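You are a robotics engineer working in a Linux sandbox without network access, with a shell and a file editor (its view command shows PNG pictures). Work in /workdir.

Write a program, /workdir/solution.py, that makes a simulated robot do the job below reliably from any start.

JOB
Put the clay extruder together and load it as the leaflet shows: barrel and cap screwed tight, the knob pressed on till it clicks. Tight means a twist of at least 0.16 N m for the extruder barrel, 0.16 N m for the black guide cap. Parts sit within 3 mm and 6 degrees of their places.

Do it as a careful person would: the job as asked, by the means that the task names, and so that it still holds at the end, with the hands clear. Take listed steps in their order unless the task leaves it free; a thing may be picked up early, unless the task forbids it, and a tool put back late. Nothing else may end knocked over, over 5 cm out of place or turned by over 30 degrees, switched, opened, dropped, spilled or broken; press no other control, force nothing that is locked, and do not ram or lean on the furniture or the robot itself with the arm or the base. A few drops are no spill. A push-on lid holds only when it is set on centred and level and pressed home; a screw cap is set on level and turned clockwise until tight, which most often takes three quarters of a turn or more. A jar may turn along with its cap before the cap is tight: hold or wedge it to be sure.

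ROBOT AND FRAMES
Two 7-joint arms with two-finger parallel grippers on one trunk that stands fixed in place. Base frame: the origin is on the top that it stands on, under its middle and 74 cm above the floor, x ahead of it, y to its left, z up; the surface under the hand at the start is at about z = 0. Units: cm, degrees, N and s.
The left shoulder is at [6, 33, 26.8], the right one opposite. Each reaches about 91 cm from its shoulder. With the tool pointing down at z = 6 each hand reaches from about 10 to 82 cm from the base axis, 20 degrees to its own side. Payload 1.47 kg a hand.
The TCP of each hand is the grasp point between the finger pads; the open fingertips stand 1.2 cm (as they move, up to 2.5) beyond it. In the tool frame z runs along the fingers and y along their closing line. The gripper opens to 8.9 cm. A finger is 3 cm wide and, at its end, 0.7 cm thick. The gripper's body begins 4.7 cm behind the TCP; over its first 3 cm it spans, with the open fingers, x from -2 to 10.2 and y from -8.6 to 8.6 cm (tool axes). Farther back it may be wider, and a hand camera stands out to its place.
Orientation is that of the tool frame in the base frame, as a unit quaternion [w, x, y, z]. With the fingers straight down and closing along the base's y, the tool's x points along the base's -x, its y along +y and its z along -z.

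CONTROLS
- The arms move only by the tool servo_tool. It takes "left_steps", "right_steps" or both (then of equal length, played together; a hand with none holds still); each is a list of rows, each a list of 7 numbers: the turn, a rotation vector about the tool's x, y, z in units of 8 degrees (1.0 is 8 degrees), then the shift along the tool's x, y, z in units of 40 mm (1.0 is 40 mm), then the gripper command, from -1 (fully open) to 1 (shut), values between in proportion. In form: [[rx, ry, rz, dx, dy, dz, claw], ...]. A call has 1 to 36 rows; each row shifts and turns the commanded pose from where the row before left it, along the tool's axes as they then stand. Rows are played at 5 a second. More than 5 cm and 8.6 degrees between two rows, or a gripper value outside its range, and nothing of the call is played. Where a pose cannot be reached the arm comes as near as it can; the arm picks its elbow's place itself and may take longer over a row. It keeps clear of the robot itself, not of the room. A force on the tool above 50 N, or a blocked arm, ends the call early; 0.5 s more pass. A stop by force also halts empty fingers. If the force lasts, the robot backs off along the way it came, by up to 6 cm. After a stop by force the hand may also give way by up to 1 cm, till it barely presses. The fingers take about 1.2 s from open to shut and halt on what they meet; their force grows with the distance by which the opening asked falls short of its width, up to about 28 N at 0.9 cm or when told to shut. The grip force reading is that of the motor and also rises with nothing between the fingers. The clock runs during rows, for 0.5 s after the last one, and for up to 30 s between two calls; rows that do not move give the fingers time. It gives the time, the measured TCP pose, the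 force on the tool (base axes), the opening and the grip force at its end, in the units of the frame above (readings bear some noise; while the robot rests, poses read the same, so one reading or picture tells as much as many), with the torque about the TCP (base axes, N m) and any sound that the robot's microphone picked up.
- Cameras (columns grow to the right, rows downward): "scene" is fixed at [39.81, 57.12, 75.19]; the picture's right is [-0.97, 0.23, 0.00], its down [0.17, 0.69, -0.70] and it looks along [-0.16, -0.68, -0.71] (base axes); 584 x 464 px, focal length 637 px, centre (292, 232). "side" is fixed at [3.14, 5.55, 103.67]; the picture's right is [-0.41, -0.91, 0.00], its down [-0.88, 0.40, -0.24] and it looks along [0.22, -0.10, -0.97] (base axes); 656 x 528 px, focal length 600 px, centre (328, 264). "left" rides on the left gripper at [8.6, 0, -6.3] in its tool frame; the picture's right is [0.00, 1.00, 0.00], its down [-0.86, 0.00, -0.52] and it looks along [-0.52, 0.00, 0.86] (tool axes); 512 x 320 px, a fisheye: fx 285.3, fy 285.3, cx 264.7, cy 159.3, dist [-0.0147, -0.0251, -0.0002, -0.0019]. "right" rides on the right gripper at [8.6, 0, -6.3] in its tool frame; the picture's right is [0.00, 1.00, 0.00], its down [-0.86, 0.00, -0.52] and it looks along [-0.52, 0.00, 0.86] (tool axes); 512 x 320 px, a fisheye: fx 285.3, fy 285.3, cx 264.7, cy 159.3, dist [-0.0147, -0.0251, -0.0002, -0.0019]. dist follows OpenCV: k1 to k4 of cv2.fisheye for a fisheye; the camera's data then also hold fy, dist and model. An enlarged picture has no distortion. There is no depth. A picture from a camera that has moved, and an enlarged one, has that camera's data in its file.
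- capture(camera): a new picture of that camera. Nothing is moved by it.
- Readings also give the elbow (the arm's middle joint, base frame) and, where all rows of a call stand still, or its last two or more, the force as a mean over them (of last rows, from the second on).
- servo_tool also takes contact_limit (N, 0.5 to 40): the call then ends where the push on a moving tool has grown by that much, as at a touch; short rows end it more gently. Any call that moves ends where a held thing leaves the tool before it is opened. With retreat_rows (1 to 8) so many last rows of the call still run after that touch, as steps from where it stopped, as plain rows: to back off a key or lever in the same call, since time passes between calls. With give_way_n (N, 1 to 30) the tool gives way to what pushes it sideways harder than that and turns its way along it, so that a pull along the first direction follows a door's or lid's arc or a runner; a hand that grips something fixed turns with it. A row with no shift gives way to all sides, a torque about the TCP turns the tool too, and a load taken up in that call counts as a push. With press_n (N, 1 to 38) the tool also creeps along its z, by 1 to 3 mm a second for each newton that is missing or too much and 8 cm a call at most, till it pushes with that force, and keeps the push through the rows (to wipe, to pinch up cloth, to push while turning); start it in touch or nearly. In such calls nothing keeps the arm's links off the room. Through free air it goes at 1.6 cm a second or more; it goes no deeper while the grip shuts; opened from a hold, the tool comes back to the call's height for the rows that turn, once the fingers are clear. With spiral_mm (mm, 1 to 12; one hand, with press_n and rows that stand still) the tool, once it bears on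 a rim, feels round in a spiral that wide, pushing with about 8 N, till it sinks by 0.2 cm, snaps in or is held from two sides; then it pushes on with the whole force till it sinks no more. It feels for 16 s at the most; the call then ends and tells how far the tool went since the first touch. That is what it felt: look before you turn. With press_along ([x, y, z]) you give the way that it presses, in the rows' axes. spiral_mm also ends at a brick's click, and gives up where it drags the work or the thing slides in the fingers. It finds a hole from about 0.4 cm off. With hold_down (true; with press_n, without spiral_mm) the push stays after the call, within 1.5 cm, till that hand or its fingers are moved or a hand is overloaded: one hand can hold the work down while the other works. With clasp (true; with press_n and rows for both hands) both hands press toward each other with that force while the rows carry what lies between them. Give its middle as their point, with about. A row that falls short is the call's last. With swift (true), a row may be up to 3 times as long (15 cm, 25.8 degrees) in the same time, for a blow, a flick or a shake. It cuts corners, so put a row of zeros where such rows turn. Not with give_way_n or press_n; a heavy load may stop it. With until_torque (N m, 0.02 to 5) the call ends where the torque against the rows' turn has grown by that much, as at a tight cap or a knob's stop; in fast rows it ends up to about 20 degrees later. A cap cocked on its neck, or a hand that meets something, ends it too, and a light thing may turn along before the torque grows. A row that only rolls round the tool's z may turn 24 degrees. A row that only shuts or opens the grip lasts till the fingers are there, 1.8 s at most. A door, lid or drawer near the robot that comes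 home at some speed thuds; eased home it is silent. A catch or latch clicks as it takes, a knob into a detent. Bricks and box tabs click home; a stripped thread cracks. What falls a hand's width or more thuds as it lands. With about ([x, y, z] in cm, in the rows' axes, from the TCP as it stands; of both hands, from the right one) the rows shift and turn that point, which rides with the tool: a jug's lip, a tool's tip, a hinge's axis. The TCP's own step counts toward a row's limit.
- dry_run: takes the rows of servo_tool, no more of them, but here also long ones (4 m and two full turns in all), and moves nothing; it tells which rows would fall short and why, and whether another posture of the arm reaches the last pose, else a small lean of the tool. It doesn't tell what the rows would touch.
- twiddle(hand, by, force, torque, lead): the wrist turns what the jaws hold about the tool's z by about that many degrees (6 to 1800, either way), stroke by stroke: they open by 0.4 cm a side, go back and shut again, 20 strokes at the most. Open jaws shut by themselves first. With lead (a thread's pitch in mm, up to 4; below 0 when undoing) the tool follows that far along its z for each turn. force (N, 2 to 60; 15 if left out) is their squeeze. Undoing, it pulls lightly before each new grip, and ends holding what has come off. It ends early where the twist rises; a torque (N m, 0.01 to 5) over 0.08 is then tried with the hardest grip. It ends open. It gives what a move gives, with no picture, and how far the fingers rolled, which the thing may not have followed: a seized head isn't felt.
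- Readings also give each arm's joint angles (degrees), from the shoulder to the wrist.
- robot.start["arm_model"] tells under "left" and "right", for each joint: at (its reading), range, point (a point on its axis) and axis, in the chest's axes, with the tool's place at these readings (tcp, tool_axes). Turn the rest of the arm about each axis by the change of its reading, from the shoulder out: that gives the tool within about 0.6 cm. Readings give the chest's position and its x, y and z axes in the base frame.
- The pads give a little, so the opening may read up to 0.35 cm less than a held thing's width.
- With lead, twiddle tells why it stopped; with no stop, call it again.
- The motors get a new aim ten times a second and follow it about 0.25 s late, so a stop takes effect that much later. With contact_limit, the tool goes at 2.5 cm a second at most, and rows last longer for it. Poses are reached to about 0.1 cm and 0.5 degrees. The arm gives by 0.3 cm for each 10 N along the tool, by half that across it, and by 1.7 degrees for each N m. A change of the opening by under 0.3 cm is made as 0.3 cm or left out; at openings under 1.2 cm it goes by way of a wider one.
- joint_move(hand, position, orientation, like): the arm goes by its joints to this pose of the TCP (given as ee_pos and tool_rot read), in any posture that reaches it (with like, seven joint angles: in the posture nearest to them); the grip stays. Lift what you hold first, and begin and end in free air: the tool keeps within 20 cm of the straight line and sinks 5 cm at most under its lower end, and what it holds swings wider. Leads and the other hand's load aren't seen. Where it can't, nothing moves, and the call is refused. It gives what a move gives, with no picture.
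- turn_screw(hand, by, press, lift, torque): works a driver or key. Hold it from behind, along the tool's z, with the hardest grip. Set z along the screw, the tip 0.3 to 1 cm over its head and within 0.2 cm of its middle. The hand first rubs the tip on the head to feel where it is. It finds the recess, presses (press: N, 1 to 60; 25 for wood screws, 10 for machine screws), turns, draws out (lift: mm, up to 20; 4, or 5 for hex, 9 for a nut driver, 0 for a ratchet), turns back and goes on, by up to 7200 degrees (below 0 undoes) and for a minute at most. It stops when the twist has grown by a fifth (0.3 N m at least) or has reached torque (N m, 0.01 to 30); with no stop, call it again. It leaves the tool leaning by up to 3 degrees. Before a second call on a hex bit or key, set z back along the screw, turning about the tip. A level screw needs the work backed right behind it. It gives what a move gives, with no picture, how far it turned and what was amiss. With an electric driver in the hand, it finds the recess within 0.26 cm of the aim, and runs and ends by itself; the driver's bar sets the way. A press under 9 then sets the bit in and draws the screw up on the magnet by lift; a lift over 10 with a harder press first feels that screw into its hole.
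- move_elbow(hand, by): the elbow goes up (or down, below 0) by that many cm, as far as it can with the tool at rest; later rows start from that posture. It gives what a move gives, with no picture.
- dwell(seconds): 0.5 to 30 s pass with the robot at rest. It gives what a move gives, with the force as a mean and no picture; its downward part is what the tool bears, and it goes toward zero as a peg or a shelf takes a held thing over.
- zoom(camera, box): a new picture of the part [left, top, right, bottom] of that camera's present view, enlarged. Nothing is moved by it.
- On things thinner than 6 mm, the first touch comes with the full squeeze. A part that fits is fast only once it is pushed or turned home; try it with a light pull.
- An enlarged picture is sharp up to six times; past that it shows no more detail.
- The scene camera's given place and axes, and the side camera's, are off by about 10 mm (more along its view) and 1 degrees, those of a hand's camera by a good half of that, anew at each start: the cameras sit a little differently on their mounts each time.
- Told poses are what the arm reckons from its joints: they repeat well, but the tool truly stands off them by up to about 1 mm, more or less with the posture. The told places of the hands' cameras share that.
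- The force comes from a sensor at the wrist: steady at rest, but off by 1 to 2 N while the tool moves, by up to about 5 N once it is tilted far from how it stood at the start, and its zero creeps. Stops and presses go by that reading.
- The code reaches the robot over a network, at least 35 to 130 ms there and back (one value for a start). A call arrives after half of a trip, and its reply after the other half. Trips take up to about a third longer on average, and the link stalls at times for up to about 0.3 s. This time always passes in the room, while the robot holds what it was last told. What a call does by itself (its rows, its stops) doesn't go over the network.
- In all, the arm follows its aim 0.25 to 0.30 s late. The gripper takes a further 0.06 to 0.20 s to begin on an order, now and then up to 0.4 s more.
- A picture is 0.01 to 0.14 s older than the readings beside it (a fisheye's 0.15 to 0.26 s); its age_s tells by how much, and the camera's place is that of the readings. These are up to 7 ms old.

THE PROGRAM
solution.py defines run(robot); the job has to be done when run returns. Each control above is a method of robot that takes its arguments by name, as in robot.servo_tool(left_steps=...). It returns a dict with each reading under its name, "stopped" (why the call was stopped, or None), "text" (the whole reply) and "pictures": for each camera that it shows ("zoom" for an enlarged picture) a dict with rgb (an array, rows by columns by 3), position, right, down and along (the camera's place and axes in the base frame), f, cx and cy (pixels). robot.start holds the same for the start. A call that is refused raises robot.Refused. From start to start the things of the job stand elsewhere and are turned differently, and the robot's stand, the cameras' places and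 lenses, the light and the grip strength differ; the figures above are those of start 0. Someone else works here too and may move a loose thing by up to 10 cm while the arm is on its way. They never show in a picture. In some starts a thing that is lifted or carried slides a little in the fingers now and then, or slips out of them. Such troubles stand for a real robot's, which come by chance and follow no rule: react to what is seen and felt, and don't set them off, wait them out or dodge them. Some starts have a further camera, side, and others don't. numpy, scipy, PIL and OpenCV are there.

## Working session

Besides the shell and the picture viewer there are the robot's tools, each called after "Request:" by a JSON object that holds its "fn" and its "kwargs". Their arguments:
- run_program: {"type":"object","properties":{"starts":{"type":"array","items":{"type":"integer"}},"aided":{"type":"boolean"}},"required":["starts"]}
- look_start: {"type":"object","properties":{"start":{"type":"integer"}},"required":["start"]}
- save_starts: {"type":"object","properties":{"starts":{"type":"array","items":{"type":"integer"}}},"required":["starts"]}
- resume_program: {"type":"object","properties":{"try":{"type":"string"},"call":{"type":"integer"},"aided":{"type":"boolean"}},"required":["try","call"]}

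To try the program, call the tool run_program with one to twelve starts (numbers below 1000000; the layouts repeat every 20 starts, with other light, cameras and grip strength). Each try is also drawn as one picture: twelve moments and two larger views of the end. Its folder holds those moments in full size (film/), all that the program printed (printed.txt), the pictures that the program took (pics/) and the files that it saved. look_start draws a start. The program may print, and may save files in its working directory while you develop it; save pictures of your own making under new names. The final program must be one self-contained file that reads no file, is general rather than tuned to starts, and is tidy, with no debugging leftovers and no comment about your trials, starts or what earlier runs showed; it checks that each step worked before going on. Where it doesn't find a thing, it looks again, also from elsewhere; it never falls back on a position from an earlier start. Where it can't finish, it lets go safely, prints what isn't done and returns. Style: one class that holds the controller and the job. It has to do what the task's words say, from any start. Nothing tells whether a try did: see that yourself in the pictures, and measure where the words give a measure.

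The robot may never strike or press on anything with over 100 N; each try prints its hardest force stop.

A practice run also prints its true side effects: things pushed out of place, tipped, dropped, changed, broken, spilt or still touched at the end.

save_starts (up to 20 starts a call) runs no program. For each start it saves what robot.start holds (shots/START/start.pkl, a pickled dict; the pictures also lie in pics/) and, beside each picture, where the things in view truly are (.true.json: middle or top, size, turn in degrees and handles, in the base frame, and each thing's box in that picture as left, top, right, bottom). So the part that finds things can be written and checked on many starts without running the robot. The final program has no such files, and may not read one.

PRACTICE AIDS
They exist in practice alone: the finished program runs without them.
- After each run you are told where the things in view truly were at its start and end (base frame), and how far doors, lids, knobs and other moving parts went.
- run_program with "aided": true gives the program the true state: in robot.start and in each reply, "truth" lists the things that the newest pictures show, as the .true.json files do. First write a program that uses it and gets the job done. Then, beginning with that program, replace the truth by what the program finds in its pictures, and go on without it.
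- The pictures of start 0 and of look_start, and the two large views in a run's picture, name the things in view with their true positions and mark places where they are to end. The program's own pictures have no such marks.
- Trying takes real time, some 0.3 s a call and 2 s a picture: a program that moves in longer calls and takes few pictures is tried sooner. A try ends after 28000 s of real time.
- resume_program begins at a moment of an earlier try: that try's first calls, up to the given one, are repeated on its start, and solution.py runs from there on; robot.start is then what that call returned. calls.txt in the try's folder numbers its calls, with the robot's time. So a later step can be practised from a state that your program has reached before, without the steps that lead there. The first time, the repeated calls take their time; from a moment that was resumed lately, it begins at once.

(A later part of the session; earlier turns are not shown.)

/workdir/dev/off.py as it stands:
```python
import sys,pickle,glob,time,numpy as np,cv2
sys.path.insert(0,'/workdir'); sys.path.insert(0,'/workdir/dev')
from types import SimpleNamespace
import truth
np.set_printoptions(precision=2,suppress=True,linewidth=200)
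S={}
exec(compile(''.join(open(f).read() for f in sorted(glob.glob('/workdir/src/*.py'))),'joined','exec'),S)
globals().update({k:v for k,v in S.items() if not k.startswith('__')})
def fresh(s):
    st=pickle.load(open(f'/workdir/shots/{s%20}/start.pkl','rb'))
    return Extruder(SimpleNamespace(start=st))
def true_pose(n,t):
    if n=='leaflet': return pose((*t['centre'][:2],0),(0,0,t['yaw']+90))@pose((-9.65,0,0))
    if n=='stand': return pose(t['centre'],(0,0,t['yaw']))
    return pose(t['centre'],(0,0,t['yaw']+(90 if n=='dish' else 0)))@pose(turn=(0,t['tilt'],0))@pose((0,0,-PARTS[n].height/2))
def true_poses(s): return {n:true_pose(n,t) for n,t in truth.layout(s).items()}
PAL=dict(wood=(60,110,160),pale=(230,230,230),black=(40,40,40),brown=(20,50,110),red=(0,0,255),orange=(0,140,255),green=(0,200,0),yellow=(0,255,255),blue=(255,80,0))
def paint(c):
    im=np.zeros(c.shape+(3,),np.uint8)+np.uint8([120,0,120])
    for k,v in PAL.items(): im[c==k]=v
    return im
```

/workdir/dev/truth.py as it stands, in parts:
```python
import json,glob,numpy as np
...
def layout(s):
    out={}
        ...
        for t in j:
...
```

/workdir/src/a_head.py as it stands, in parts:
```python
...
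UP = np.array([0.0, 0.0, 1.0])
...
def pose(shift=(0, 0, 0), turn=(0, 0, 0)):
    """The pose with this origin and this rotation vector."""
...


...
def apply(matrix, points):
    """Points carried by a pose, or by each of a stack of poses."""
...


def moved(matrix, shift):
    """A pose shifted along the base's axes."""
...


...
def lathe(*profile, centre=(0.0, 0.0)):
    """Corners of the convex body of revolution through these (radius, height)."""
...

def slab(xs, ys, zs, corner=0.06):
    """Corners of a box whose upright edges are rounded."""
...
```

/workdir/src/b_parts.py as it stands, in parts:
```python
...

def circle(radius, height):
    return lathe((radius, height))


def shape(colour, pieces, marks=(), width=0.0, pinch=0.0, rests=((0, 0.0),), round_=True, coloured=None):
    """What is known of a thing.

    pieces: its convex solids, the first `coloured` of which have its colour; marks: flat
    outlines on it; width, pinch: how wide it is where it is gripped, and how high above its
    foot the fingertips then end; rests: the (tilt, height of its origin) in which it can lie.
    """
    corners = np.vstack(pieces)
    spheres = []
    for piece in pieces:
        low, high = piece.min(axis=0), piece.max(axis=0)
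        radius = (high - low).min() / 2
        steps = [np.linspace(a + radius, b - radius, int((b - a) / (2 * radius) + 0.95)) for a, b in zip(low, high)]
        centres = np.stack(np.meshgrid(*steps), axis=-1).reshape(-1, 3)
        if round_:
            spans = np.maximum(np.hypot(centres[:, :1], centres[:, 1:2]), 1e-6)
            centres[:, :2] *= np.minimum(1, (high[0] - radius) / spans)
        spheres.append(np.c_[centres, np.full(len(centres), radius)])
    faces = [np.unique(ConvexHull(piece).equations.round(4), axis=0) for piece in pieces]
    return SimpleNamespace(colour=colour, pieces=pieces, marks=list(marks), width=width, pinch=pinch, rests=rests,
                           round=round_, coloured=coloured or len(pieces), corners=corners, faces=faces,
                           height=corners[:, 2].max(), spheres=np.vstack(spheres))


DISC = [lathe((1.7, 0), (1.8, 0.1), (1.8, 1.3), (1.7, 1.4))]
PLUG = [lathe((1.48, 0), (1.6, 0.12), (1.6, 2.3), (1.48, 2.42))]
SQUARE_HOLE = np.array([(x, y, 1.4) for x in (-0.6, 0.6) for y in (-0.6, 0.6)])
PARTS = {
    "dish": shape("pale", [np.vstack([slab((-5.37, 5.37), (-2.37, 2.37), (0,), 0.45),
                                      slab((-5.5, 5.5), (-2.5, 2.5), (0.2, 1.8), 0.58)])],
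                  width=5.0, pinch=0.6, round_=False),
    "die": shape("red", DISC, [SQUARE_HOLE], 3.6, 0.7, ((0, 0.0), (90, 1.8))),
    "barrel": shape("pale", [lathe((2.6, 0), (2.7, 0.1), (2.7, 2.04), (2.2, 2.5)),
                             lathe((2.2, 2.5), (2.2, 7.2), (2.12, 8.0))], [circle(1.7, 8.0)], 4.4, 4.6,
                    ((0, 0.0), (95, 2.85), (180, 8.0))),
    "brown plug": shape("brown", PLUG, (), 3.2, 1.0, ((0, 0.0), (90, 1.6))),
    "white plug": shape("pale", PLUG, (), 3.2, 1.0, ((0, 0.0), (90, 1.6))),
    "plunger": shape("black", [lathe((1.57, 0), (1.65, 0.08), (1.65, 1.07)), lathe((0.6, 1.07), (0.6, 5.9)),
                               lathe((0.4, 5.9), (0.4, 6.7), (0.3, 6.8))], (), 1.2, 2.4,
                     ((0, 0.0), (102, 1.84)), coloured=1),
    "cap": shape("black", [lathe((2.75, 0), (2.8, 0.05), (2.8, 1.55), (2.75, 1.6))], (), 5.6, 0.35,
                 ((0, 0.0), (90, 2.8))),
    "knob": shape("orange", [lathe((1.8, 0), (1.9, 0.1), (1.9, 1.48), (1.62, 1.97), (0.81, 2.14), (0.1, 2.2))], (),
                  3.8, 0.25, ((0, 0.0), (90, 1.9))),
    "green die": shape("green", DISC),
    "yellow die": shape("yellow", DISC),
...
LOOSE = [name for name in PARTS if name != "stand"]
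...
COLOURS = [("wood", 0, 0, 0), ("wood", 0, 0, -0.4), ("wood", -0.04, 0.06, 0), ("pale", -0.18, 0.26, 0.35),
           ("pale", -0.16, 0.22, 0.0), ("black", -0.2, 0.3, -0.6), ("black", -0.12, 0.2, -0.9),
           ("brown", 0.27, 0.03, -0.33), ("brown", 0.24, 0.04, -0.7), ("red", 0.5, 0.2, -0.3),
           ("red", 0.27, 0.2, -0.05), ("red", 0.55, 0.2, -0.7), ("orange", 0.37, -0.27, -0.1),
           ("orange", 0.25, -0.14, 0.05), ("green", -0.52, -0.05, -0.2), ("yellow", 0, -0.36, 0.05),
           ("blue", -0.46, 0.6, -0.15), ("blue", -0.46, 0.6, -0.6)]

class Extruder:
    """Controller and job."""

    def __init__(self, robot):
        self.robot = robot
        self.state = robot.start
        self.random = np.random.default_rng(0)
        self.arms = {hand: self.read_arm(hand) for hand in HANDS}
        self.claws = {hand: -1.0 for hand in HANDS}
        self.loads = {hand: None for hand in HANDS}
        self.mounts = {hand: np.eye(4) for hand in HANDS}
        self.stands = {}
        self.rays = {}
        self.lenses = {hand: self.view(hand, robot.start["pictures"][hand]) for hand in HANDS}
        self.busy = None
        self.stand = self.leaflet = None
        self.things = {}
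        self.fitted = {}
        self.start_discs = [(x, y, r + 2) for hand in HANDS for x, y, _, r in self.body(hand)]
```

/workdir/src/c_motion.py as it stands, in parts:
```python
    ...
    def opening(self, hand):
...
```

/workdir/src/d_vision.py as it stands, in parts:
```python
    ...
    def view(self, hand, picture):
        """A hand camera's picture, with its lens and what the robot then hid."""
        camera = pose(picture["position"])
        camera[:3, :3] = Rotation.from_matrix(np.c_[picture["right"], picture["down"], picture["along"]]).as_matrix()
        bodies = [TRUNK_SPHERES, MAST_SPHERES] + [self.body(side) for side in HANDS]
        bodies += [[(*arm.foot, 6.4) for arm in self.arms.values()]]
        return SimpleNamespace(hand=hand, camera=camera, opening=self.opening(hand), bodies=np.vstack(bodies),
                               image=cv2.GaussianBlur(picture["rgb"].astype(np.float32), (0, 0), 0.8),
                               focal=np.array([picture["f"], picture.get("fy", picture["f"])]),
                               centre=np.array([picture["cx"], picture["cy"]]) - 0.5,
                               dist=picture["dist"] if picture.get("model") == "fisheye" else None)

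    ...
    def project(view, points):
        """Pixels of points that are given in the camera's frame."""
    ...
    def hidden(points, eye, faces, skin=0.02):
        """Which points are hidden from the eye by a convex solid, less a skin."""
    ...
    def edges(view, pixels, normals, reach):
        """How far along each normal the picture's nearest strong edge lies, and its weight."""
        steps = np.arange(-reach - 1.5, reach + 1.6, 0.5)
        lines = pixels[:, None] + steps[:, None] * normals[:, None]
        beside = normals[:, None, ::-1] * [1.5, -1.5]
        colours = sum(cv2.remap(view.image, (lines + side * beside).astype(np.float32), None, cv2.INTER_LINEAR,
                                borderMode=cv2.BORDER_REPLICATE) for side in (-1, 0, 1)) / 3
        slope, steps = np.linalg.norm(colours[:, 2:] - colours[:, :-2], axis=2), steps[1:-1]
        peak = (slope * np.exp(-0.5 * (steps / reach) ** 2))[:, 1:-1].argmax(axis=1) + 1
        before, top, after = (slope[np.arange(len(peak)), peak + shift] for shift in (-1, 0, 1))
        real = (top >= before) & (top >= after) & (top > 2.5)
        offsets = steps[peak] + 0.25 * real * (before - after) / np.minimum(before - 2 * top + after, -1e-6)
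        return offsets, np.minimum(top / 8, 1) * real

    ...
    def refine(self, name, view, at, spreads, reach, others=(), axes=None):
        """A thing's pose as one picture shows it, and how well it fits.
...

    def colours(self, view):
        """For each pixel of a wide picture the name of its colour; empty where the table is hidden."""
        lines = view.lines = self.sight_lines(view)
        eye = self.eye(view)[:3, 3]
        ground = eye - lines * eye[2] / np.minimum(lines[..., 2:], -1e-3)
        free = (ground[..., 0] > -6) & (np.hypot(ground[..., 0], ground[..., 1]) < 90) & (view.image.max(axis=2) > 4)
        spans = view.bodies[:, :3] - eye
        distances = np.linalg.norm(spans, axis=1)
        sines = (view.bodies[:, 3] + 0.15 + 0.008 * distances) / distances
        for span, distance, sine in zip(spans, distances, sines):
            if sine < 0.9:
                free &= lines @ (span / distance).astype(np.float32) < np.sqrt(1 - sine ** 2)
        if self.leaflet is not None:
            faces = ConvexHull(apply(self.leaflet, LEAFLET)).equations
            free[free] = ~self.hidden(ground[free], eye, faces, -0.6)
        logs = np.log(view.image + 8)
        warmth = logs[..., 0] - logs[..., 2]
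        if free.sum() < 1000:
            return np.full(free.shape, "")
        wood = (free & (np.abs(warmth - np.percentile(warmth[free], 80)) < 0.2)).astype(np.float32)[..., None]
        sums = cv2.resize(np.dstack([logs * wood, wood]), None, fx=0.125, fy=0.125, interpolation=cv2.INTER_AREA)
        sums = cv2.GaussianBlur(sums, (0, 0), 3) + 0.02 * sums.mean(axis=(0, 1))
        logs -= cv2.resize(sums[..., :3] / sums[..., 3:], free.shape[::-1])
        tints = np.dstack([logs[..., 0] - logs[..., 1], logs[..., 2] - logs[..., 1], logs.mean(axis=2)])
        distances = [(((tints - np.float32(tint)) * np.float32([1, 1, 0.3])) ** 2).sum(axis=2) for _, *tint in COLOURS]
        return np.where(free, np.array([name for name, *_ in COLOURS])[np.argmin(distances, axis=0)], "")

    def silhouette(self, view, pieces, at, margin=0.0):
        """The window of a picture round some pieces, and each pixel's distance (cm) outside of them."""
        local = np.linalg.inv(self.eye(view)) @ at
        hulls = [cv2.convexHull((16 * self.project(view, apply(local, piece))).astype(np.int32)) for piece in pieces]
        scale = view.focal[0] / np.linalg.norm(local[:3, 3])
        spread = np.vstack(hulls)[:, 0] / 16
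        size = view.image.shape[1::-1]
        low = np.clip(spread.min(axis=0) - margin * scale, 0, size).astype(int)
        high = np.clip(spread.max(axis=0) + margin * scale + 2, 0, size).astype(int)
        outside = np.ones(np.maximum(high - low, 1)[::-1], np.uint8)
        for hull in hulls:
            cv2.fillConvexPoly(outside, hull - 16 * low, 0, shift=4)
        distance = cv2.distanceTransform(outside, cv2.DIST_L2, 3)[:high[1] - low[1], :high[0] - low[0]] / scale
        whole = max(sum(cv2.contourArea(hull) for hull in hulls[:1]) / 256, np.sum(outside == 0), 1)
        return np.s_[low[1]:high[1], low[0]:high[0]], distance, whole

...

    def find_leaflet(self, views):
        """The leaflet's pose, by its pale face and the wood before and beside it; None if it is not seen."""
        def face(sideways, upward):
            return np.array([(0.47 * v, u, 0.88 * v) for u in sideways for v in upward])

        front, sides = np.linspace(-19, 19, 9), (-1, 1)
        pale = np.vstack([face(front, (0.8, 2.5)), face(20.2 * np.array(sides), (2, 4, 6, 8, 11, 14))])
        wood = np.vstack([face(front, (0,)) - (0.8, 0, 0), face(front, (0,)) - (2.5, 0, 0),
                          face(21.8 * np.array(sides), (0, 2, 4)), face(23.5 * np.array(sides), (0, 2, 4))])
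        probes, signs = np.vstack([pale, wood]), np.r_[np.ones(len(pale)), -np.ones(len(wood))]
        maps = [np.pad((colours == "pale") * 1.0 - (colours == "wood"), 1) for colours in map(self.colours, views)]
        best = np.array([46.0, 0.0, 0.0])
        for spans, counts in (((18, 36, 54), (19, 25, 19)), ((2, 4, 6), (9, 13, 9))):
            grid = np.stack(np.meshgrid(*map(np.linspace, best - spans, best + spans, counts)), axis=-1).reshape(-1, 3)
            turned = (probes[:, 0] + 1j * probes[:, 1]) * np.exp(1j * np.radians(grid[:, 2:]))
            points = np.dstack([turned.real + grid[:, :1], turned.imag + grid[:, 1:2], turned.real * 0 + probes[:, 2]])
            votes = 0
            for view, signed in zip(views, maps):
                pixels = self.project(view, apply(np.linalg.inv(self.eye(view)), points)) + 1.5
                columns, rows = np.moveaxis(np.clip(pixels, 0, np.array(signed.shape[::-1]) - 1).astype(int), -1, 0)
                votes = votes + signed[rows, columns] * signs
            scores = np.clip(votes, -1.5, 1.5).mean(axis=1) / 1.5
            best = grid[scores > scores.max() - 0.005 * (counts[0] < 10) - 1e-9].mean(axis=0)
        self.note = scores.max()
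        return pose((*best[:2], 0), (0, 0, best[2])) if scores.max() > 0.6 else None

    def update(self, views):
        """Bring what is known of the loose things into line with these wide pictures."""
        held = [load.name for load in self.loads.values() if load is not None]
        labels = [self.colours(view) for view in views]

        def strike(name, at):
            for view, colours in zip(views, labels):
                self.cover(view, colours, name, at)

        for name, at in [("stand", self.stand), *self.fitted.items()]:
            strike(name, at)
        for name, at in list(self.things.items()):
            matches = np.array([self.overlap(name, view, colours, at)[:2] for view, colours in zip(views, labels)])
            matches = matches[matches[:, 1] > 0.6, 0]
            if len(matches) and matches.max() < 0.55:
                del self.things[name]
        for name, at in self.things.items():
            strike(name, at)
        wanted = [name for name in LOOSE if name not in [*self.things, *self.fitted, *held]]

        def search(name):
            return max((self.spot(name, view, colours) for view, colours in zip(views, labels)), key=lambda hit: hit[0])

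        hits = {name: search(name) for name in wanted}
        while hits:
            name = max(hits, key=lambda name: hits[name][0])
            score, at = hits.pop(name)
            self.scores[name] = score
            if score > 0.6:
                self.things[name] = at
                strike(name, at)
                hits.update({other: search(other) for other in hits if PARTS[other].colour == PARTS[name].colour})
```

View /workdir/tmp/g.png

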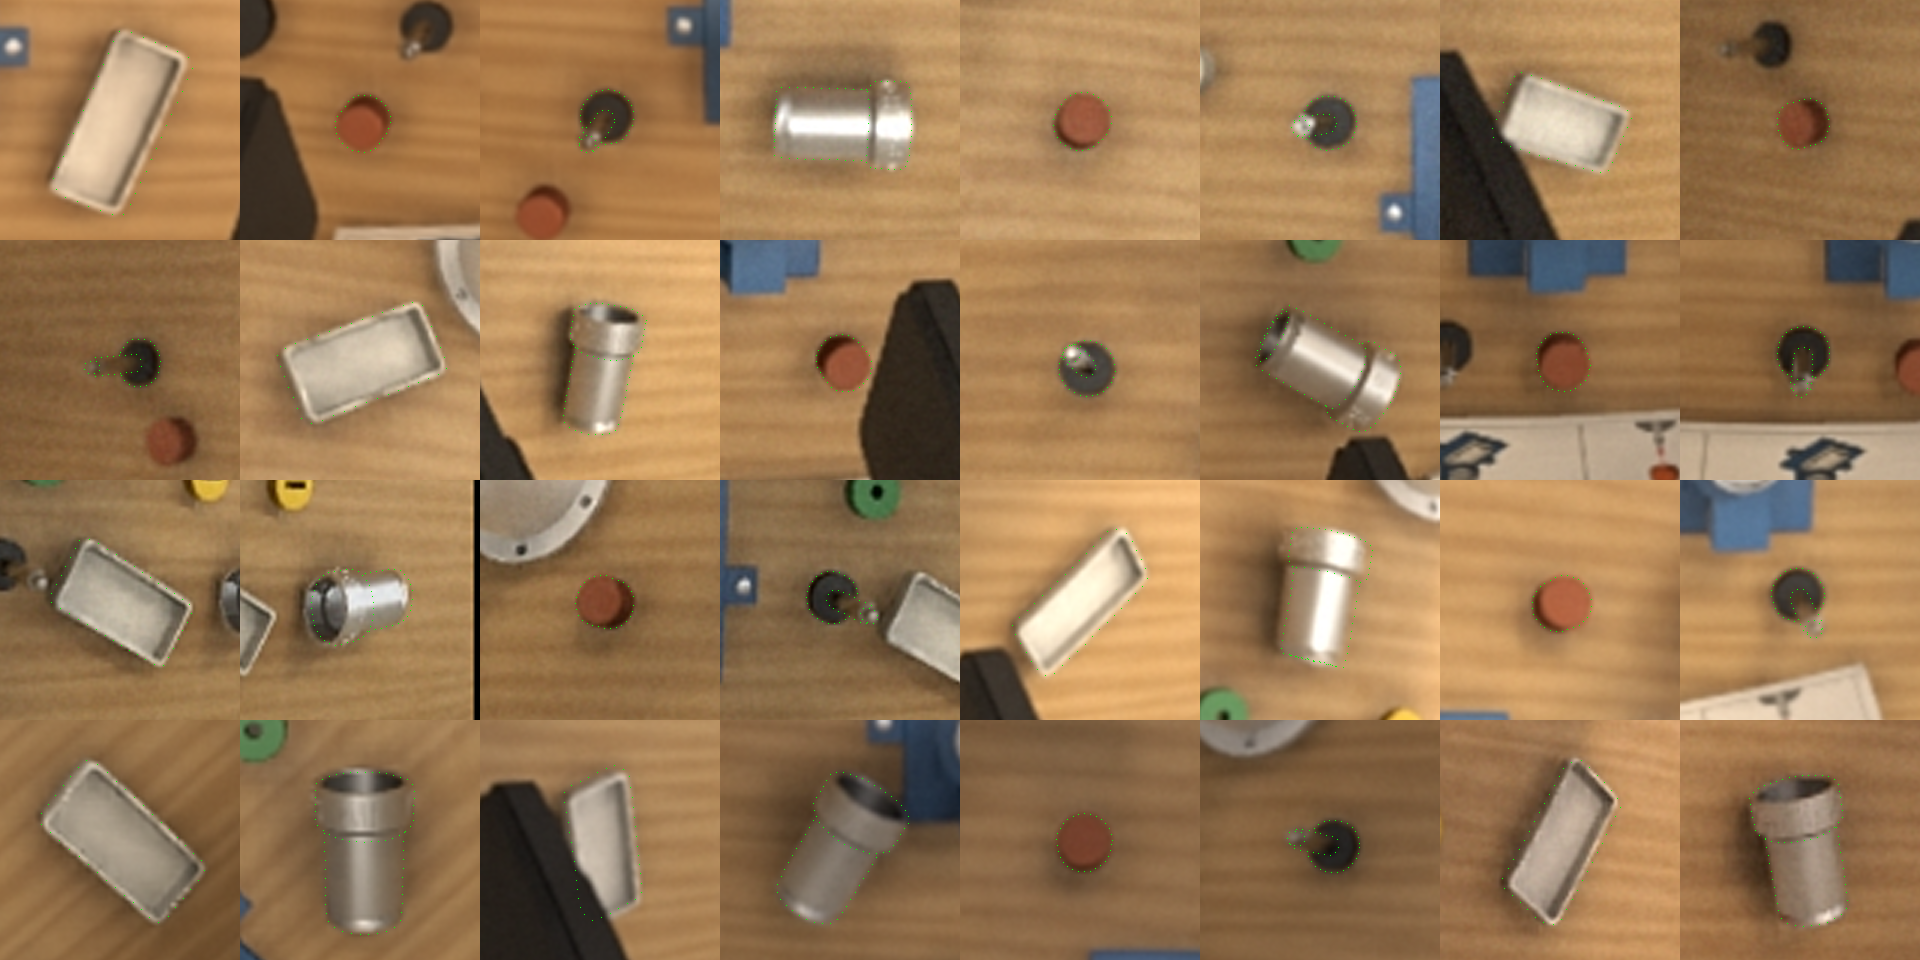

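```bash
cd /workdir && python3 - <<'E'
p='src/d_vision.py'; s=open(p).read()
s=s.replace('''        return SimpleNamespace(hand=hand, camera=camera, opening=self.opening(hand), bodies=np.vstack(bodies),
                               image=cv2.GaussianBlur(picture["rgb"].astype(np.float32), (0, 0), 0.8),
''','''        red, green, blue = cv2.split(np.log(cv2.GaussianBlur(picture["rgb"].astype(np.float32), (0, 0), 0.8) + 8))
        return SimpleNamespace(hand=hand, camera=camera, opening=self.opening(hand), bodies=np.vstack(bodies),
                               image=np.dstack([red - green, blue - green, (red + green + blue) / 3]),
''')
s=s.replace('''        slope, steps = np.linalg.norm(colours[:, 2:] - colours[:, :-2], axis=2), steps[1:-1]
''','''        slope = np.linalg.norm((colours[:, 2:] - colours[:, :-2]) * EDGE_WEIGHTS, axis=2)
        steps = steps[1:-1]
''')
a=s.index("        logs = np.log(view.image + 8)"); b=s.index("        distances = [(((tints")
s=s[:a]+'''        if free.sum() < 1000:
            return np.full(free.shape, "")
        warmth = view.image[..., 0] - view.image[..., 1]
        wood = (free & (np.abs(warmth - np.percentile(warmth[free], 80)) < 0.2)).astype(np.float32)[..., None]
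        sums = cv2.resize(np.dstack([view.image * wood, wood]), None, fx=0.125, fy=0.125, interpolation=cv2.INTER_AREA)
        sums = cv2.GaussianBlur(sums, (0, 0), 3) + 0.02 * sums.mean(axis=(0, 1))
        tints = view.image - cv2.resize(sums[..., :3] / sums[..., 3:], free.shape[::-1])
'''+s[b:]
s=s.replace("(view.image.max(axis=2) > 4)","(view.image[..., 2] > 2.4)")
a=s.index("    def silhouette("); b=s.index("    def find_leaflet(")
s=s[:a]+'''    def silhouette(self, view, name, at):
        """The window of a picture round a thing, and for each of its pieces each pixel's distance (cm) outside it."""
        local = np.linalg.inv(self.eye(view)) @ at
        hulls = [cv2.convexHull(self.project(view, apply(local, piece)).astype(np.float32))[:, 0]
                 for piece in PARTS[name].pieces]
        scale = view.focal[0] / np.linalg.norm(local[:3, 3])
        size = view.image.shape[1::-1]
        low = np.clip(np.vstack(hulls).min(axis=0) - 1.2 * scale, 0, np.subtract(size, 1)).astype(int)
        high = np.clip(np.vstack(hulls).max(axis=0) + 1.2 * scale + 2, low + 1, size).astype(int)
        distances = []
        for hull in hulls:
            inside = np.zeros((high - low)[::-1], np.uint8)
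            cv2.fillConvexPoly(inside, (16 * (hull - low)).astype(np.int32), 1, shift=4)
            inward, outward = (cv2.distanceTransform(mask, cv2.DIST_L2, 3).clip(0, 999) for mask in (inside, 1 - inside))
            distances.append((outward - inward + inside) / scale)
        in_frame = np.mean(((np.vstack(hulls) > 0) & (np.vstack(hulls) < size)).all(axis=1))
        return np.s_[low[1]:high[1], low[0]:high[0]], np.array(distances), in_frame

    def overlap(self, name, view, at):
        """How well a thing's colour fills its silhouette and no more, how much of it shows, and a better pose."""
        part = PARTS[name]
        window, distances, in_frame = self.silhouette(view, name, at)
        colours, distance = view.colours[window], distances[:part.coloured].min(axis=0)
        seen = (colours != "") & (distances[part.coloured:].min(axis=0, initial=1) > 0)
        alike = seen & (colours == part.colour) & (distance < 1.2)
        inside = seen & (distance < -0.05)
        if name == "barrel":
            inside &= colours != "black"  # its bore
        shown = in_frame * np.mean(colours[distance < 0.4] != "") if inside.any() else 0.0
        if not (alike.any() and inside.any()):
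            return 0.0, shown, at
        depth = apply(at, part.pieces[0]).mean(axis=0)[2] - self.eye(view)[2, 3]
        here, there = (view.lines[window][mask].mean(axis=0) for mask in (inside, alike))
        better = moved(at, (there / there[2] - here / here[2]) * depth)
        return (inside & alike).sum() / (inside | alike & (distance > 0.15)).sum(), shown, better

    def judge(self, name, views, at, thorough=False):
        """How well the pictures together bear out a thing at about this pose; None if none of them shows it."""
        scores, weights = [], []
        for view in views:
            score, shown, there = self.overlap(name, view, self.overlap(name, view, at)[2])
            if shown > 0.5:
                if thorough and score > 0.3:
                    there, quality = self.refine(name, view, there, (1, 1, 0, 0, 0, 10), 0.7)
                    score = 0.7 * self.overlap(name, view, there)[0] + 0.3 * quality
                scores.append(score)
                weights.append(shown ** 6 / np.sum((self.eye(view) - at)[:3, 3] ** 2) * 2500)
        return np.dot(scores, weights) / (np.sum(weights) + 0.02) if scores else None

    @staticmethod
    def ways_to_lie(name, point):
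        """Every pose in which a thing may lie with its middle over a point, and how unusual each is."""
        part = PARTS[name]
        middle = UP * np.vstack(part.pieces[:part.coloured])[:, 2].max() / 2
        for index, (tilt, height) in enumerate(part.rests):
            for yaw in (0,) if part.round and tilt % 180 == 0 else range(0, 360, 20):
                at = pose((*point[:2], height), (0, 0, yaw)) @ pose(turn=(0, tilt, 0))
                yield moved(at, -(at[:3, :3] @ middle) * [1, 1, 0]), 0.06 * (index > 0)

    def spot(self, name, views):
        """The best match for a thing on the table in some wide pictures, as (score, pose)."""
        part = PARTS[name]
        size = np.prod(np.ptp(np.vstack(part.pieces[:part.coloured]), axis=0)[:2])
        guesses = []
        for view in views:
            eye = self.eye(view)[:3, 3]
            mask = cv2.morphologyEx((view.colours == part.colour).astype(np.uint8), cv2.MORPH_OPEN, np.ones((3, 3)))
            _, _, boxes, centres = cv2.connectedComponentsWithStats(mask)
            for box, (column, row) in zip(boxes[1:], centres[1:].astype(int)):
                distance = (1.2 - eye[2]) / view.lines[row, column, 2]
                if not 0.25 < box[4] * (distance / view.focal[0]) ** 2 / size < 3:
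                    continue
                tried = []
                for at, oddness in self.ways_to_lie(name, eye + distance * view.lines[row, column]):
                    match, shown, at = self.overlap(name, view, self.overlap(name, view, at)[2])
                    tried.append(((match - oddness) * min(shown + 0.1, 1), oddness, at, view))
                guesses += sorted(tried, key=lambda guess: -guess[0])[:3]
        hits = [(0.0, None)]
        for match, oddness, at, view in sorted(guesses, key=lambda guess: -guess[0])[:12]:
            if match > 0.4:
                at = self.refine(name, view, at, (1, 1, 0, 0, 0, 10), 0.7)[0]
                hits.append(((self.judge(name, views, at, thorough=True) or 0.0) - oddness, at))
        return max(hits, key=lambda hit: hit[0])

'''+s[b:]
a=s.index("    def update(")
s=s[:a]+'''    def update(self, views):
        """Bring what is known of the loose things into line with these wide pictures."""
        def strike(name, at):
            for view in views:
                window, distances, _ = self.silhouette(view, name, at)
                view.colours[window][distances.min(axis=0) < 0.4] = ""

        for view in views:
            self.label(view)
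        for name, at in [("stand", self.stand), *self.fitted.items()]:
            strike(name, at)
        for name, at in list(self.things.items()):
            match = self.judge(name, views, at)
            if match is not None and match < 0.55:
                del self.things[name]
        for name, at in self.things.items():
            strike(name, at)
        held = [load.name for load in self.loads.values() if load is not None]
        hits = {name: self.spot(name, views) for name in LOOSE if name not in [*self.things, *self.fitted, *held]}
        while hits:
            name = max(hits, key=lambda name: hits[name][0])
            score, at = hits.pop(name)
            self.scores[name] = score
            if score > 0.55:
                self.things[name] = at
                strike(name, at)
                hits.update({other: self.spot(other, views) for other in hits if PARTS[other].colour == PARTS[name].colour})
'''
s=s.replace('''    def colours(self, view):
        """For each pixel of a wide picture the name of its colour; empty where the table is hidden."""''','''    def label(self, view):
        """Name the colour of each pixel of a wide picture; empty where the table is hidden."""''')
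s=s.replace('''            return np.full(free.shape, "")''','''            view.colours = np.full(free.shape, "")
            return view.colours''')
s=s.replace('''        return np.where(free, np.array([name for name, *_ in COLOURS])[np.argmin(distances, axis=0)], "")''','''        view.colours = np.where(free, np.array([name for name, *_ in COLOURS])[np.argmin(distances, axis=0)], "")
        return view.colours''')
s=s.replace("map(self.colours, views)","map(self.label, views)")
open(p,'w').write(s)
p='src/b_parts.py'; s=open(p).read()
s=s.replace("((0, 0.0), (95, 2.85), (180, 8.0))","((95, 2.85), (0, 0.0), (180, 8.0))")
s=s.replace("\n\nclass Extruder","EDGE_WEIGHTS = np.array([200, 200, 70])\n\n\nclass Extruder")
open(p,'w').write(s)
E
sed -i "s/sc,e.stand=max.*; t2=/sc,e.stand=e.spot('stand',V); t2=/" tmp/t2.py; python3 tmp/t2.py
```

```text
20 0.9 3.2 9.7 L 0.2 0.89 S 0.5 0.77 | dis 0.9 0.91 die 0.9 0.76 bar 0.1/8 0.63 bro 0.8 0.82 whi 0.4 0.88 plu 0.6 0.63 cap 0.9 0.73 kno 0.6 0.80 gre 0.3 0.80 yel 0.9 0.93
21 0.8 3.0 9.8 L 0.8 0.77 S 0.8 0.80 | dis 0.8 0.89 die 1.0 0.79 bar 1.7/7 0.73 bro 0.5 0.87 whi 0.8 0.93 plu 1.3 0.64 cap 1.6 0.70 kno 1.1 0.82 gre 0.7 0.85 yel 0.6 0.91
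22 0.8 2.8 9.8 L 1.4 0.89 S 0.8 0.75 | dis 1.1/8 0.79 die 1.0 0.74 bar 0.8/3 0.71 bro 1.1/90 0.79 whi 1.2 0.87 plu 1.2 0.60 cap 0.3 0.68 kno 1.3 0.82 gre 0.8 0.79 yel 1.2 0.91
23 0.8 3.0 10.8 L 0.5 0.94 S 0.6 0.81 | dis 1.1/3 0.91 die 0.4 0.74 bar 0.7 0.66 bro 1.3 0.81 whi 0.5 0.88 plu 0.5 0.72 cap 0.8 0.74 kno 0.5 0.83 gre 0.8 0.84 yel 1.8 0.89
24 1.0 3.1 9.3 L 0.6 0.94 S 0.3 0.79 | dis 0.5/7 0.82 die 0.4 0.78 bar 0.6 0.78 bro 0.4 0.74 whi 0.5 0.79 plu 0.4 0.66 cap 0.7 0.73 kno 0.5 0.80 gre 0.7 0.81 yel 0.6 0.89
25 0.8 2.9 10.7 L 0.3 0.83 S 1.5 0.80 | dis 0.4/3 0.83 die 0.4 0.82 bar 1.7/6 0.74 bro 1.5 0.85 whi 0.2 0.90 plu 1.4 0.69 cap 1.5 0.73 kno 0.1 0.81 gre 0.1 0.84 yel 1.5 0.84
26 0.9 3.3 10.2 L 0.7 0.96 S 0.5 0.76 | dis 1.2/8 0.82 die 0.8 0.79 bar 0.5/6 0.62 bro 0.7 0.86 whi 0.5 0.88 plu 0.7 0.63 cap 1.0 0.71 kno 1.1 0.80 gre 0.9 0.82 yel 0.9 0.85
27 0.8 2.2 8.7 L 0.5 0.97 S 0.7 0.76 | dis 0.4 0.86 die 0.4 0.79 bar 0.8/4 0.69 bro 0.9 0.83 whi 1.0 0.90 plu 1.1 0.60 cap 0.8 0.70 kno 1.1 0.82 gre 0.5 0.82 yel 0.8 0.83
28 0.9 3.1 10.4 L 0.7 0.94 S 1.1 0.80 | dis 1.7 0.81 die 1.2 0.81 bar 1.5/8 0.70 bro 0.2 0.87 whi 0.3 0.92 plu 1.4 0.62 cap 0.1 0.73 kno 0.3 0.84 gre 0.4 0.82 yel 2.0 0.89
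29 0.8 2.1 9.5 L 0.5 0.92 S 0.4 0.79 | dis 0.7/3 0.84 die 0.4 0.81 bar 0.5 0.80 bro 0.6 0.88 whi 0.4 0.88 plu 0.5 0.67 cap 0.1 0.71 kno 0.7 0.87 gre 0.6 0.85 yel 0.9 0.90
30 0.8 3.5 9.3 L 0.3 0.93 S 0.5 0.82 | dis 0.6 0.86 die 0.3 0.80 bar 1.8/6 0.58 bro 1.0 0.88 whi 0.6 0.85 plu 1.0 0.66 cap 0.9 0.80 kno 0.7 0.86 gre 0.8 0.86 yel 0.9 0.92
31 0.8 2.9 10.8 L 0.2 0.86 S 0.8 0.78 | dis 0.7 0.85 die 0.7 0.78 bar 0.9 0.75 bro 0.5 0.77 whi 0.9 0.87 plu 0.7 0.66 cap 0.6 0.73 kno 1.0 0.81 gre 0.7 0.83 yel 0.6 0.91
32 0.9 3.0 11.8 L 0.6 0.79 S 1.7 0.77 | dis 0.6 0.85 die 2.1 0.74 bar 1.9 0.76 bro 0.5 0.82 whi 0.5 0.83 plu 1.9 0.63 cap 2.3 0.70 kno 1.4 0.81 gre 2.1 0.78 yel 2.2 0.88
33 0.8 3.1 10.9 L 0.4 0.97 S 0.7 0.80 | dis 1.0 0.90 die 0.1 0.80 bar 0.8 0.74 bro 0.2 0.89 whi 1.0 0.89 plu 0.3 0.67 cap 0.6 0.73 kno 0.4 0.81 gre 0.3 0.82 yel 0.2 0.90
34 0.9 2.9 8.5 L 0.5 0.95 S 1.1 0.79 | dis 0.7/7 0.78 die 0.9 0.81 bar 0.3 0.80 bro 0.5 0.85 whi 1.3 0.90 plu 0.9 0.70 cap 0.4 0.75 kno 1.2 0.59 gre 0.7 0.82 yel 0.9 0.91
35 0.9 2.9 10.3 L 1.1 0.91 S 0.4 0.81 | dis 1.6/4 0.82 die 1.0 0.79 bar 0.5 0.77 bro 0.9 0.86 whi 0.9 0.84 plu 0.5 0.68 cap 0.4 0.76 kno 0.3 0.88 gre 0.5 0.85 yel 0.5 0.90
36 0.9 3.3 10.4 L 0.8 0.97 S 0.9 0.76 | dis 0.9 0.85 die 0.6 0.85 bar 0.3/4 0.73 bro 1.0 0.79 whi 1.0 0.91 plu 0.6 0.61 cap 0.3 0.71 kno 0.7 0.84 gre 0.7 0.81 yel 0.8 0.91
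37 0.8 3.1 10.1 L 1.3/7 0.76 S 0.6 0.77 | dis 1.7/7 0.77 die 1.6 0.79 bar 0.3/77 0.72 bro 2.0 0.84 whi 0.5 0.90 plu 1.4 0.66 cap 1.8 0.71 kno 0.6 0.78 gre 1.2 0.85 yel 0.7 0.87
38 0.8 3.0 11.3 L 0.8 0.93 S 0.8 0.80 | dis 1.0 0.83 die 0.5 0.86 bar 1.0/5 0.73 bro 1.3 0.90 whi 0.5 0.82 plu 0.1 0.73 cap 1.1 0.76 kno 1.4 0.86 gre 0.1 0.87 yel 0.1 0.88
39 0.9 3.0 9.5 L 0.9 0.82 S 0.3 0.79 | dis 1.0/4 0.87 die 1.1 0.83 bar 0.7/4 0.77 bro 0.7 0.85 whi 0.7 0.91 plu 1.0 0.76 cap 0.6 0.77 kno 0.4 0.85 gre 0.7 0.88 yel 1.0 0.90
```

```bash
cd /workdir && python3 - <<'E'
p='src/d_vision.py'; s=open(p).read()
s=s.replace('''        red, green, blue = cv2.split(np.log(cv2.GaussianBlur(picture["rgb"].astype(np.float32), (0, 0), 0.8) + 8))
''','')
s=s.replace('''image=np.dstack([red - green, blue - green, (red + green + blue) / 3]),''','''image=cv2.GaussianBlur(picture["rgb"].astype(np.float32), (0, 0), 0.8),''')
s=s.replace("(colours[:, 2:] - colours[:, :-2]) * EDGE_WEIGHTS, axis=2)","(colours[:, 2:] - colours[:, :-2]) @ TINTS * (1.6, 1.6, 0.7), axis=2)")
s=s.replace("(view.image[..., 2] > 2.4)","(view.image.max(axis=2) > 4)")
a=s.index("        if free.sum() < 1000"); b=s.index("    def silhouette(")
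s=s[:a]+'''        view.colours = np.full(free.shape, UNSEEN)
        if free.sum() > 1000:
            tints = np.log(view.image + 8) @ TINTS
            warmth = tints[..., 0] - tints[..., 1]
            wood = (free & (np.abs(warmth - np.percentile(warmth[free], 80)) < 0.2)).astype(np.float32)[..., None]
            sums = cv2.resize(np.dstack([tints * wood, wood]), None, fx=0.125, fy=0.125, interpolation=cv2.INTER_AREA)
            sums = cv2.GaussianBlur(sums, (0, 0), 3) + 0.02 * sums.mean(axis=(0, 1))
            tints -= cv2.resize(sums[..., :3] / sums[..., 3:], free.shape[::-1])
            distances = (((tints[free, None] - COLOURS[:, 1:]) * np.float32([1, 1, 0.3])) ** 2).sum(axis=2)
            view.colours[free] = COLOURS[distances.argmin(axis=1), 0]
        return view.colours

'''+s[b:]
s=s.replace('!= ""','!= UNSEEN').replace('= ""','= UNSEEN').replace('"black"','BLACK').replace('"pale"','PALE').replace('"wood"','WOOD')
s=s.replace("empty where the table","UNSEEN where the table")
open(p,'w').write(s)
p='src/b_parts.py'; s=open(p).read()
for c in 'wood pale black brown red orange green yellow blue'.split(): s=s.replace(f'"{c}"',c.upper())
s=s.replace("EDGE_WEIGHTS = np.array([200, 200, 70])\n","TINTS = np.float32([(1, 0, 1 / 3), (-1, -1, 1 / 3), (0, 1, 1 / 3)])\n")
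s=s.replace("COLOURS = [(WOOD","COLOURS = np.float32([\n           (WOOD").replace("(BLUE, -0.46, 0.6, -0.6)]","(BLUE, -0.46, 0.6, -0.6)])")
s=s.replace("DISC = [","UNSEEN, WOOD, PALE, BLACK, BROWN, RED, ORANGE, GREEN, YELLOW, BLUE = range(10)\nDISC = [")
a=s.index("def shape("); b=s.index("    corners = np.vstack(pieces)")
s=s[:a]+'''def shape(colour, pieces, grip=(0, 0, 0), rests=((0, 0),), marks=(), round_=True, coloured=None):
    """What is known of a thing.

    pieces are its convex solids, of which the first `coloured` have its colour; marks are flat
    outlines on it. grip is its width where it is taken, how high above its foot the fingertips
    end when it stands, and where along its axis it is taken otherwise. rests are the ways in
    which it can lie (tilt, height of its origin), the usual one first.
    """
'''+s[b:]
s=s.replace("marks=list(marks), width=width, pinch=pinch, rests=rests,","marks=list(marks), rests=rests,\n                           width=grip[0], pinch=grip[1], waist=grip[2],")
a=s.index("PARTS = {"); b=s.index('    "green die"')
s=s[:a]+'''PARTS = {
    "dish": shape(PALE, [np.vstack([slab((-5.37, 5.37), (-2.37, 2.37), (0,), 0.45),
                                    slab((-5.5, 5.5), (-2.5, 2.5), (0.2, 1.8), 0.58)])], (5.0, 0.6, 1.0), round_=False),
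    "die": shape(RED, DISC, (3.6, 0.7, 0.7), ((0, 0), (90, 1.8)), [SQUARE_HOLE]),
    "barrel": shape(PALE, [lathe((2.6, 0), (2.7, 0.1), (2.7, 2.04), (2.2, 2.5)),
                           lathe((2.2, 2.5), (2.2, 7.2), (2.12, 8.0))],
                    (4.4, 4.6, 5.2), ((95, 2.85), (0, 0), (180, 8.0)), [lathe((1.7, 8.0))]),
    "brown plug": shape(BROWN, PLUG, (3.2, 1.1, 1.2), ((0, 0), (90, 1.6))),
    "white plug": shape(PALE, PLUG, (3.2, 1.1, 1.2), ((0, 0), (90, 1.6))),
    "plunger": shape(BLACK, [lathe((1.57, 0), (1.65, 0.08), (1.65, 1.07)), lathe((0.6, 1.07), (0.6, 5.9)),
                             lathe((0.4, 5.9), (0.4, 6.7), (0.3, 6.8))],
                     (1.2, 2.4, 4.2), ((0, 0), (102, 1.84)), coloured=1),
    "cap": shape(BLACK, [lathe((2.75, 0), (2.8, 0.05), (2.8, 1.55), (2.75, 1.6))], (5.6, 0.35, 0.8),
                 ((0, 0), (90, 2.8))),
    "knob": shape(ORANGE, [lathe((1.8, 0), (1.9, 0.1), (1.9, 1.48), (1.62, 1.97), (0.81, 2.14), (0.1, 2.2))],
                  (3.8, 0.25, 0.8), ((0, 0), (90, 1.9))),
'''+s[b:]
s=s.replace('''def circle(radius, height):
    return lathe((radius, height))


''','')
s=s.replace("        self.fitted = {}\n","        self.fitted = {}\n        self.scores = {}\n")
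open(p,'w').write(s)
p='dev/off.py'; s=open(p).read()
s=s.replace("im[c==k]=v","im[c==S[k.upper()]]=v"); open(p,'w').write(s)
E
python3 tmp/t2.py | cut -c1-175
```

```text
20 0.8 3.2 9.2 L 0.2 0.89 S 0.5 0.81 | dis 0.5 0.87 die 0.8 0.78 bar 0.9/7 0.66 bro 0.7 0.87 whi 0.7 0.81 plu 0.9 0.72 cap 0.7 0.85 kno 0.7 0.77 gre 0.3 0.81 yel 0.6 0.81
21 0.8 2.8 9.1 L 0.8 0.77 S 0.8 0.80 | dis 1.5/3 0.80 die 0.6 0.80 bar 1.6/8 0.73 bro 0.2 0.90 whi 0.8 0.89 plu 1.3 0.74 cap 1.8 0.87 kno 1.1 0.79 gre 0.5 0.86 yel 0.8 0.81
22 0.8 2.7 8.9 L 1.4 0.89 S 0.8 0.77 | dis 0.7/8 0.68 die 1.3 0.74 bar 0.8/3 0.70 bro 1.2 0.84 whi 1.3 0.80 plu 0.8 0.64 cap 0.7 0.80 kno 1.0 0.78 gre 0.7 0.81 yel 0.7 0.81
23 0.8 2.9 10.1 L 0.5 0.94 S 0.6 0.82 | dis 1.2 0.89 die 0.5 0.72 bar 2.0 0.70 bro 1.2 0.87 whi 0.4 0.82 plu 0.3 0.80 cap 0.9 0.87 kno 0.6 0.82 gre 0.6 0.87 yel 0.8 0.85
24 0.8 3.0 8.8 L 0.6 0.94 S 0.3 0.80 | dis 0.4/8 0.81 die 0.6 0.77 bar 0.6 0.78 bro 0.3 0.76 whi 0.5 0.79 plu 0.4 0.74 cap 0.5 0.89 kno 0.3 0.79 gre 0.3 0.82 yel 0.6 0.81
25 0.8 2.8 10.1 L 0.3 0.83 S 0.2 0.81 | dis 1.9 0.88 die 1.5 0.78 bar 1.9/8 0.71 bro 1.5 0.86 whi 0.8 0.87 plu 0.2 0.73 cap 0.4 0.86 kno 1.4 0.77 gre 1.4 0.84 yel 0.3 0.80
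26 0.8 2.9 8.8 L 0.7 0.96 S 0.9 0.79 | dis 0.9/8 0.71 die 0.4 0.80 bar 1.3/6 0.61 bro 0.5 0.87 whi 1.0 0.87 plu 1.0 0.70 cap 0.8 0.85 kno 0.6 0.77 gre 0.8 0.79 yel 0.7 0.83
27 0.8 2.6 8.3 L 0.5 0.97 S 0.6 0.76 | dis 0.4 0.92 die 0.8 0.78 bar 0.9 0.73 bro 0.9 0.80 whi 1.2 0.88 plu 1.0 0.69 cap 0.8 0.78 kno 1.2 0.79 gre 0.9 0.84 yel 0.4 0.84
28 0.8 3.0 10.4 L 0.7 0.94 S 1.1 0.82 | dis 1.6 0.81 die 1.2 0.81 bar 1.2/9 0.71 bro 0.3 0.88 whi 1.9 0.87 plu 1.9 0.71 cap 0.2 0.87 kno 0.4 0.80 gre 1.4 0.85 yel 1.9 0.80
29 0.9 2.2 8.5 L 0.5 0.92 S 0.6 0.82 | dis 0.6/5 0.73 die 0.9 0.81 bar 0.5 0.77 bro 0.7 0.88 whi 0.4 0.83 plu 0.5 0.75 cap 0.5 0.83 kno 0.7 0.77 gre 0.9 0.87 yel 1.1 0.85
30 0.8 3.4 8.8 L 0.3 0.93 S 0.9 0.83 | dis 0.6 0.90 die 0.8 0.81 bar 1.1/6 0.59 bro 1.1 0.90 whi 1.0 0.84 plu 0.1 0.77 cap 0.8 0.92 kno 0.4 0.82 gre 0.8 0.87 yel 1.2 0.84
31 0.8 3.2 9.4 L 0.2 0.86 S 0.9 0.80 | dis 0.6/6 0.80 die 0.7 0.76 bar 0.9 0.76 bro 0.7 0.79 whi 0.9 0.85 plu 0.8 0.76 cap 0.2 0.87 kno 0.9 0.81 gre 0.7 0.83 yel 2.0 0.81
32 0.8 3.2 10.6 L 0.6 0.79 S 1.8 0.78 | dis 0.7/5 0.82 die 1.8 0.75 bar 1.8 0.79 bro 1.7 0.84 whi 0.6 0.78 plu 2.1 0.68 cap 1.7 0.82 kno 0.7 0.78 gre 2.0 0.80 yel 1.9 0.83
33 0.8 3.2 10.3 L 0.4 0.97 S 0.4 0.83 | dis 0.3 0.83 die 0.3 0.82 bar 0.4 0.76 bro 0.9 0.89 whi 1.1 0.84 plu 1.0 0.75 cap 0.7 0.88 kno 0.9 0.79 gre 1.1 0.84 yel 0.9 0.81
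34 0.8 3.0 8.3 L 0.5 0.95 S 1.1 0.82 | dis 0.8/8 0.74 die 0.8 0.79 bar 1.0 0.82 bro 0.8 0.89 whi 1.2 0.88 plu 0.7 0.75 cap 0.3 0.93 kno 1.1 0.61 gre 0.6 0.83 yel 1.1 0.81
35 0.9 2.9 9.0 L 1.1 0.91 S 0.5 0.84 | dis 1.3/5 0.75 die 0.9 0.81 bar 1.1 0.78 bro 0.9 0.91 whi 0.8 0.83 plu 0.8 0.78 cap 0.3 0.93 kno 0.4 0.80 gre 0.4 0.86 yel 0.5 0.80
36 0.8 3.3 9.3 L 0.8 0.97 S 0.9 0.80 | dis 0.8/3 0.82 die 0.7 0.77 bar 0.8 0.76 bro 0.8 0.86 whi 0.6 0.86 plu 0.6 0.64 cap 0.8 0.85 kno 0.3 0.80 gre 0.7 0.83 yel 1.1 0.82
37 0.8 2.8 8.6 L 1.3/7 0.76 S 0.3 0.79 | dis 1.8/8 0.72 die 0.7 0.79 bar 1.3/78 0.72 bro 1.8 0.85 whi 1.6 0.86 plu 1.6 0.75 cap 0.2 0.86 kno 0.6 0.76 gre 1.2 0.86 yel 1.4 0.82
38 0.9 3.0 10.0 L 0.8 0.93 S 1.1 0.80 | dis 1.1 0.86 die 1.3 0.82 bar 1.0 0.77 bro 1.1 0.89 whi 0.5 0.82 plu 0.1 0.77 cap 1.2 0.93 kno 0.7 0.79 gre 1.1 0.87 yel 1.1 0.83
39 0.8 2.9 8.7 L 0.9 0.82 S 1.2 0.79 | dis 0.5 0.87 die 0.7 0.80 bar 0.1 0.80 bro 0.2 0.88 whi 0.5 0.83 plu 0.7 0.83 cap 1.3 0.85 kno 0.4 0.81 gre 1.1 0.87 yel 0.9 0.81
```

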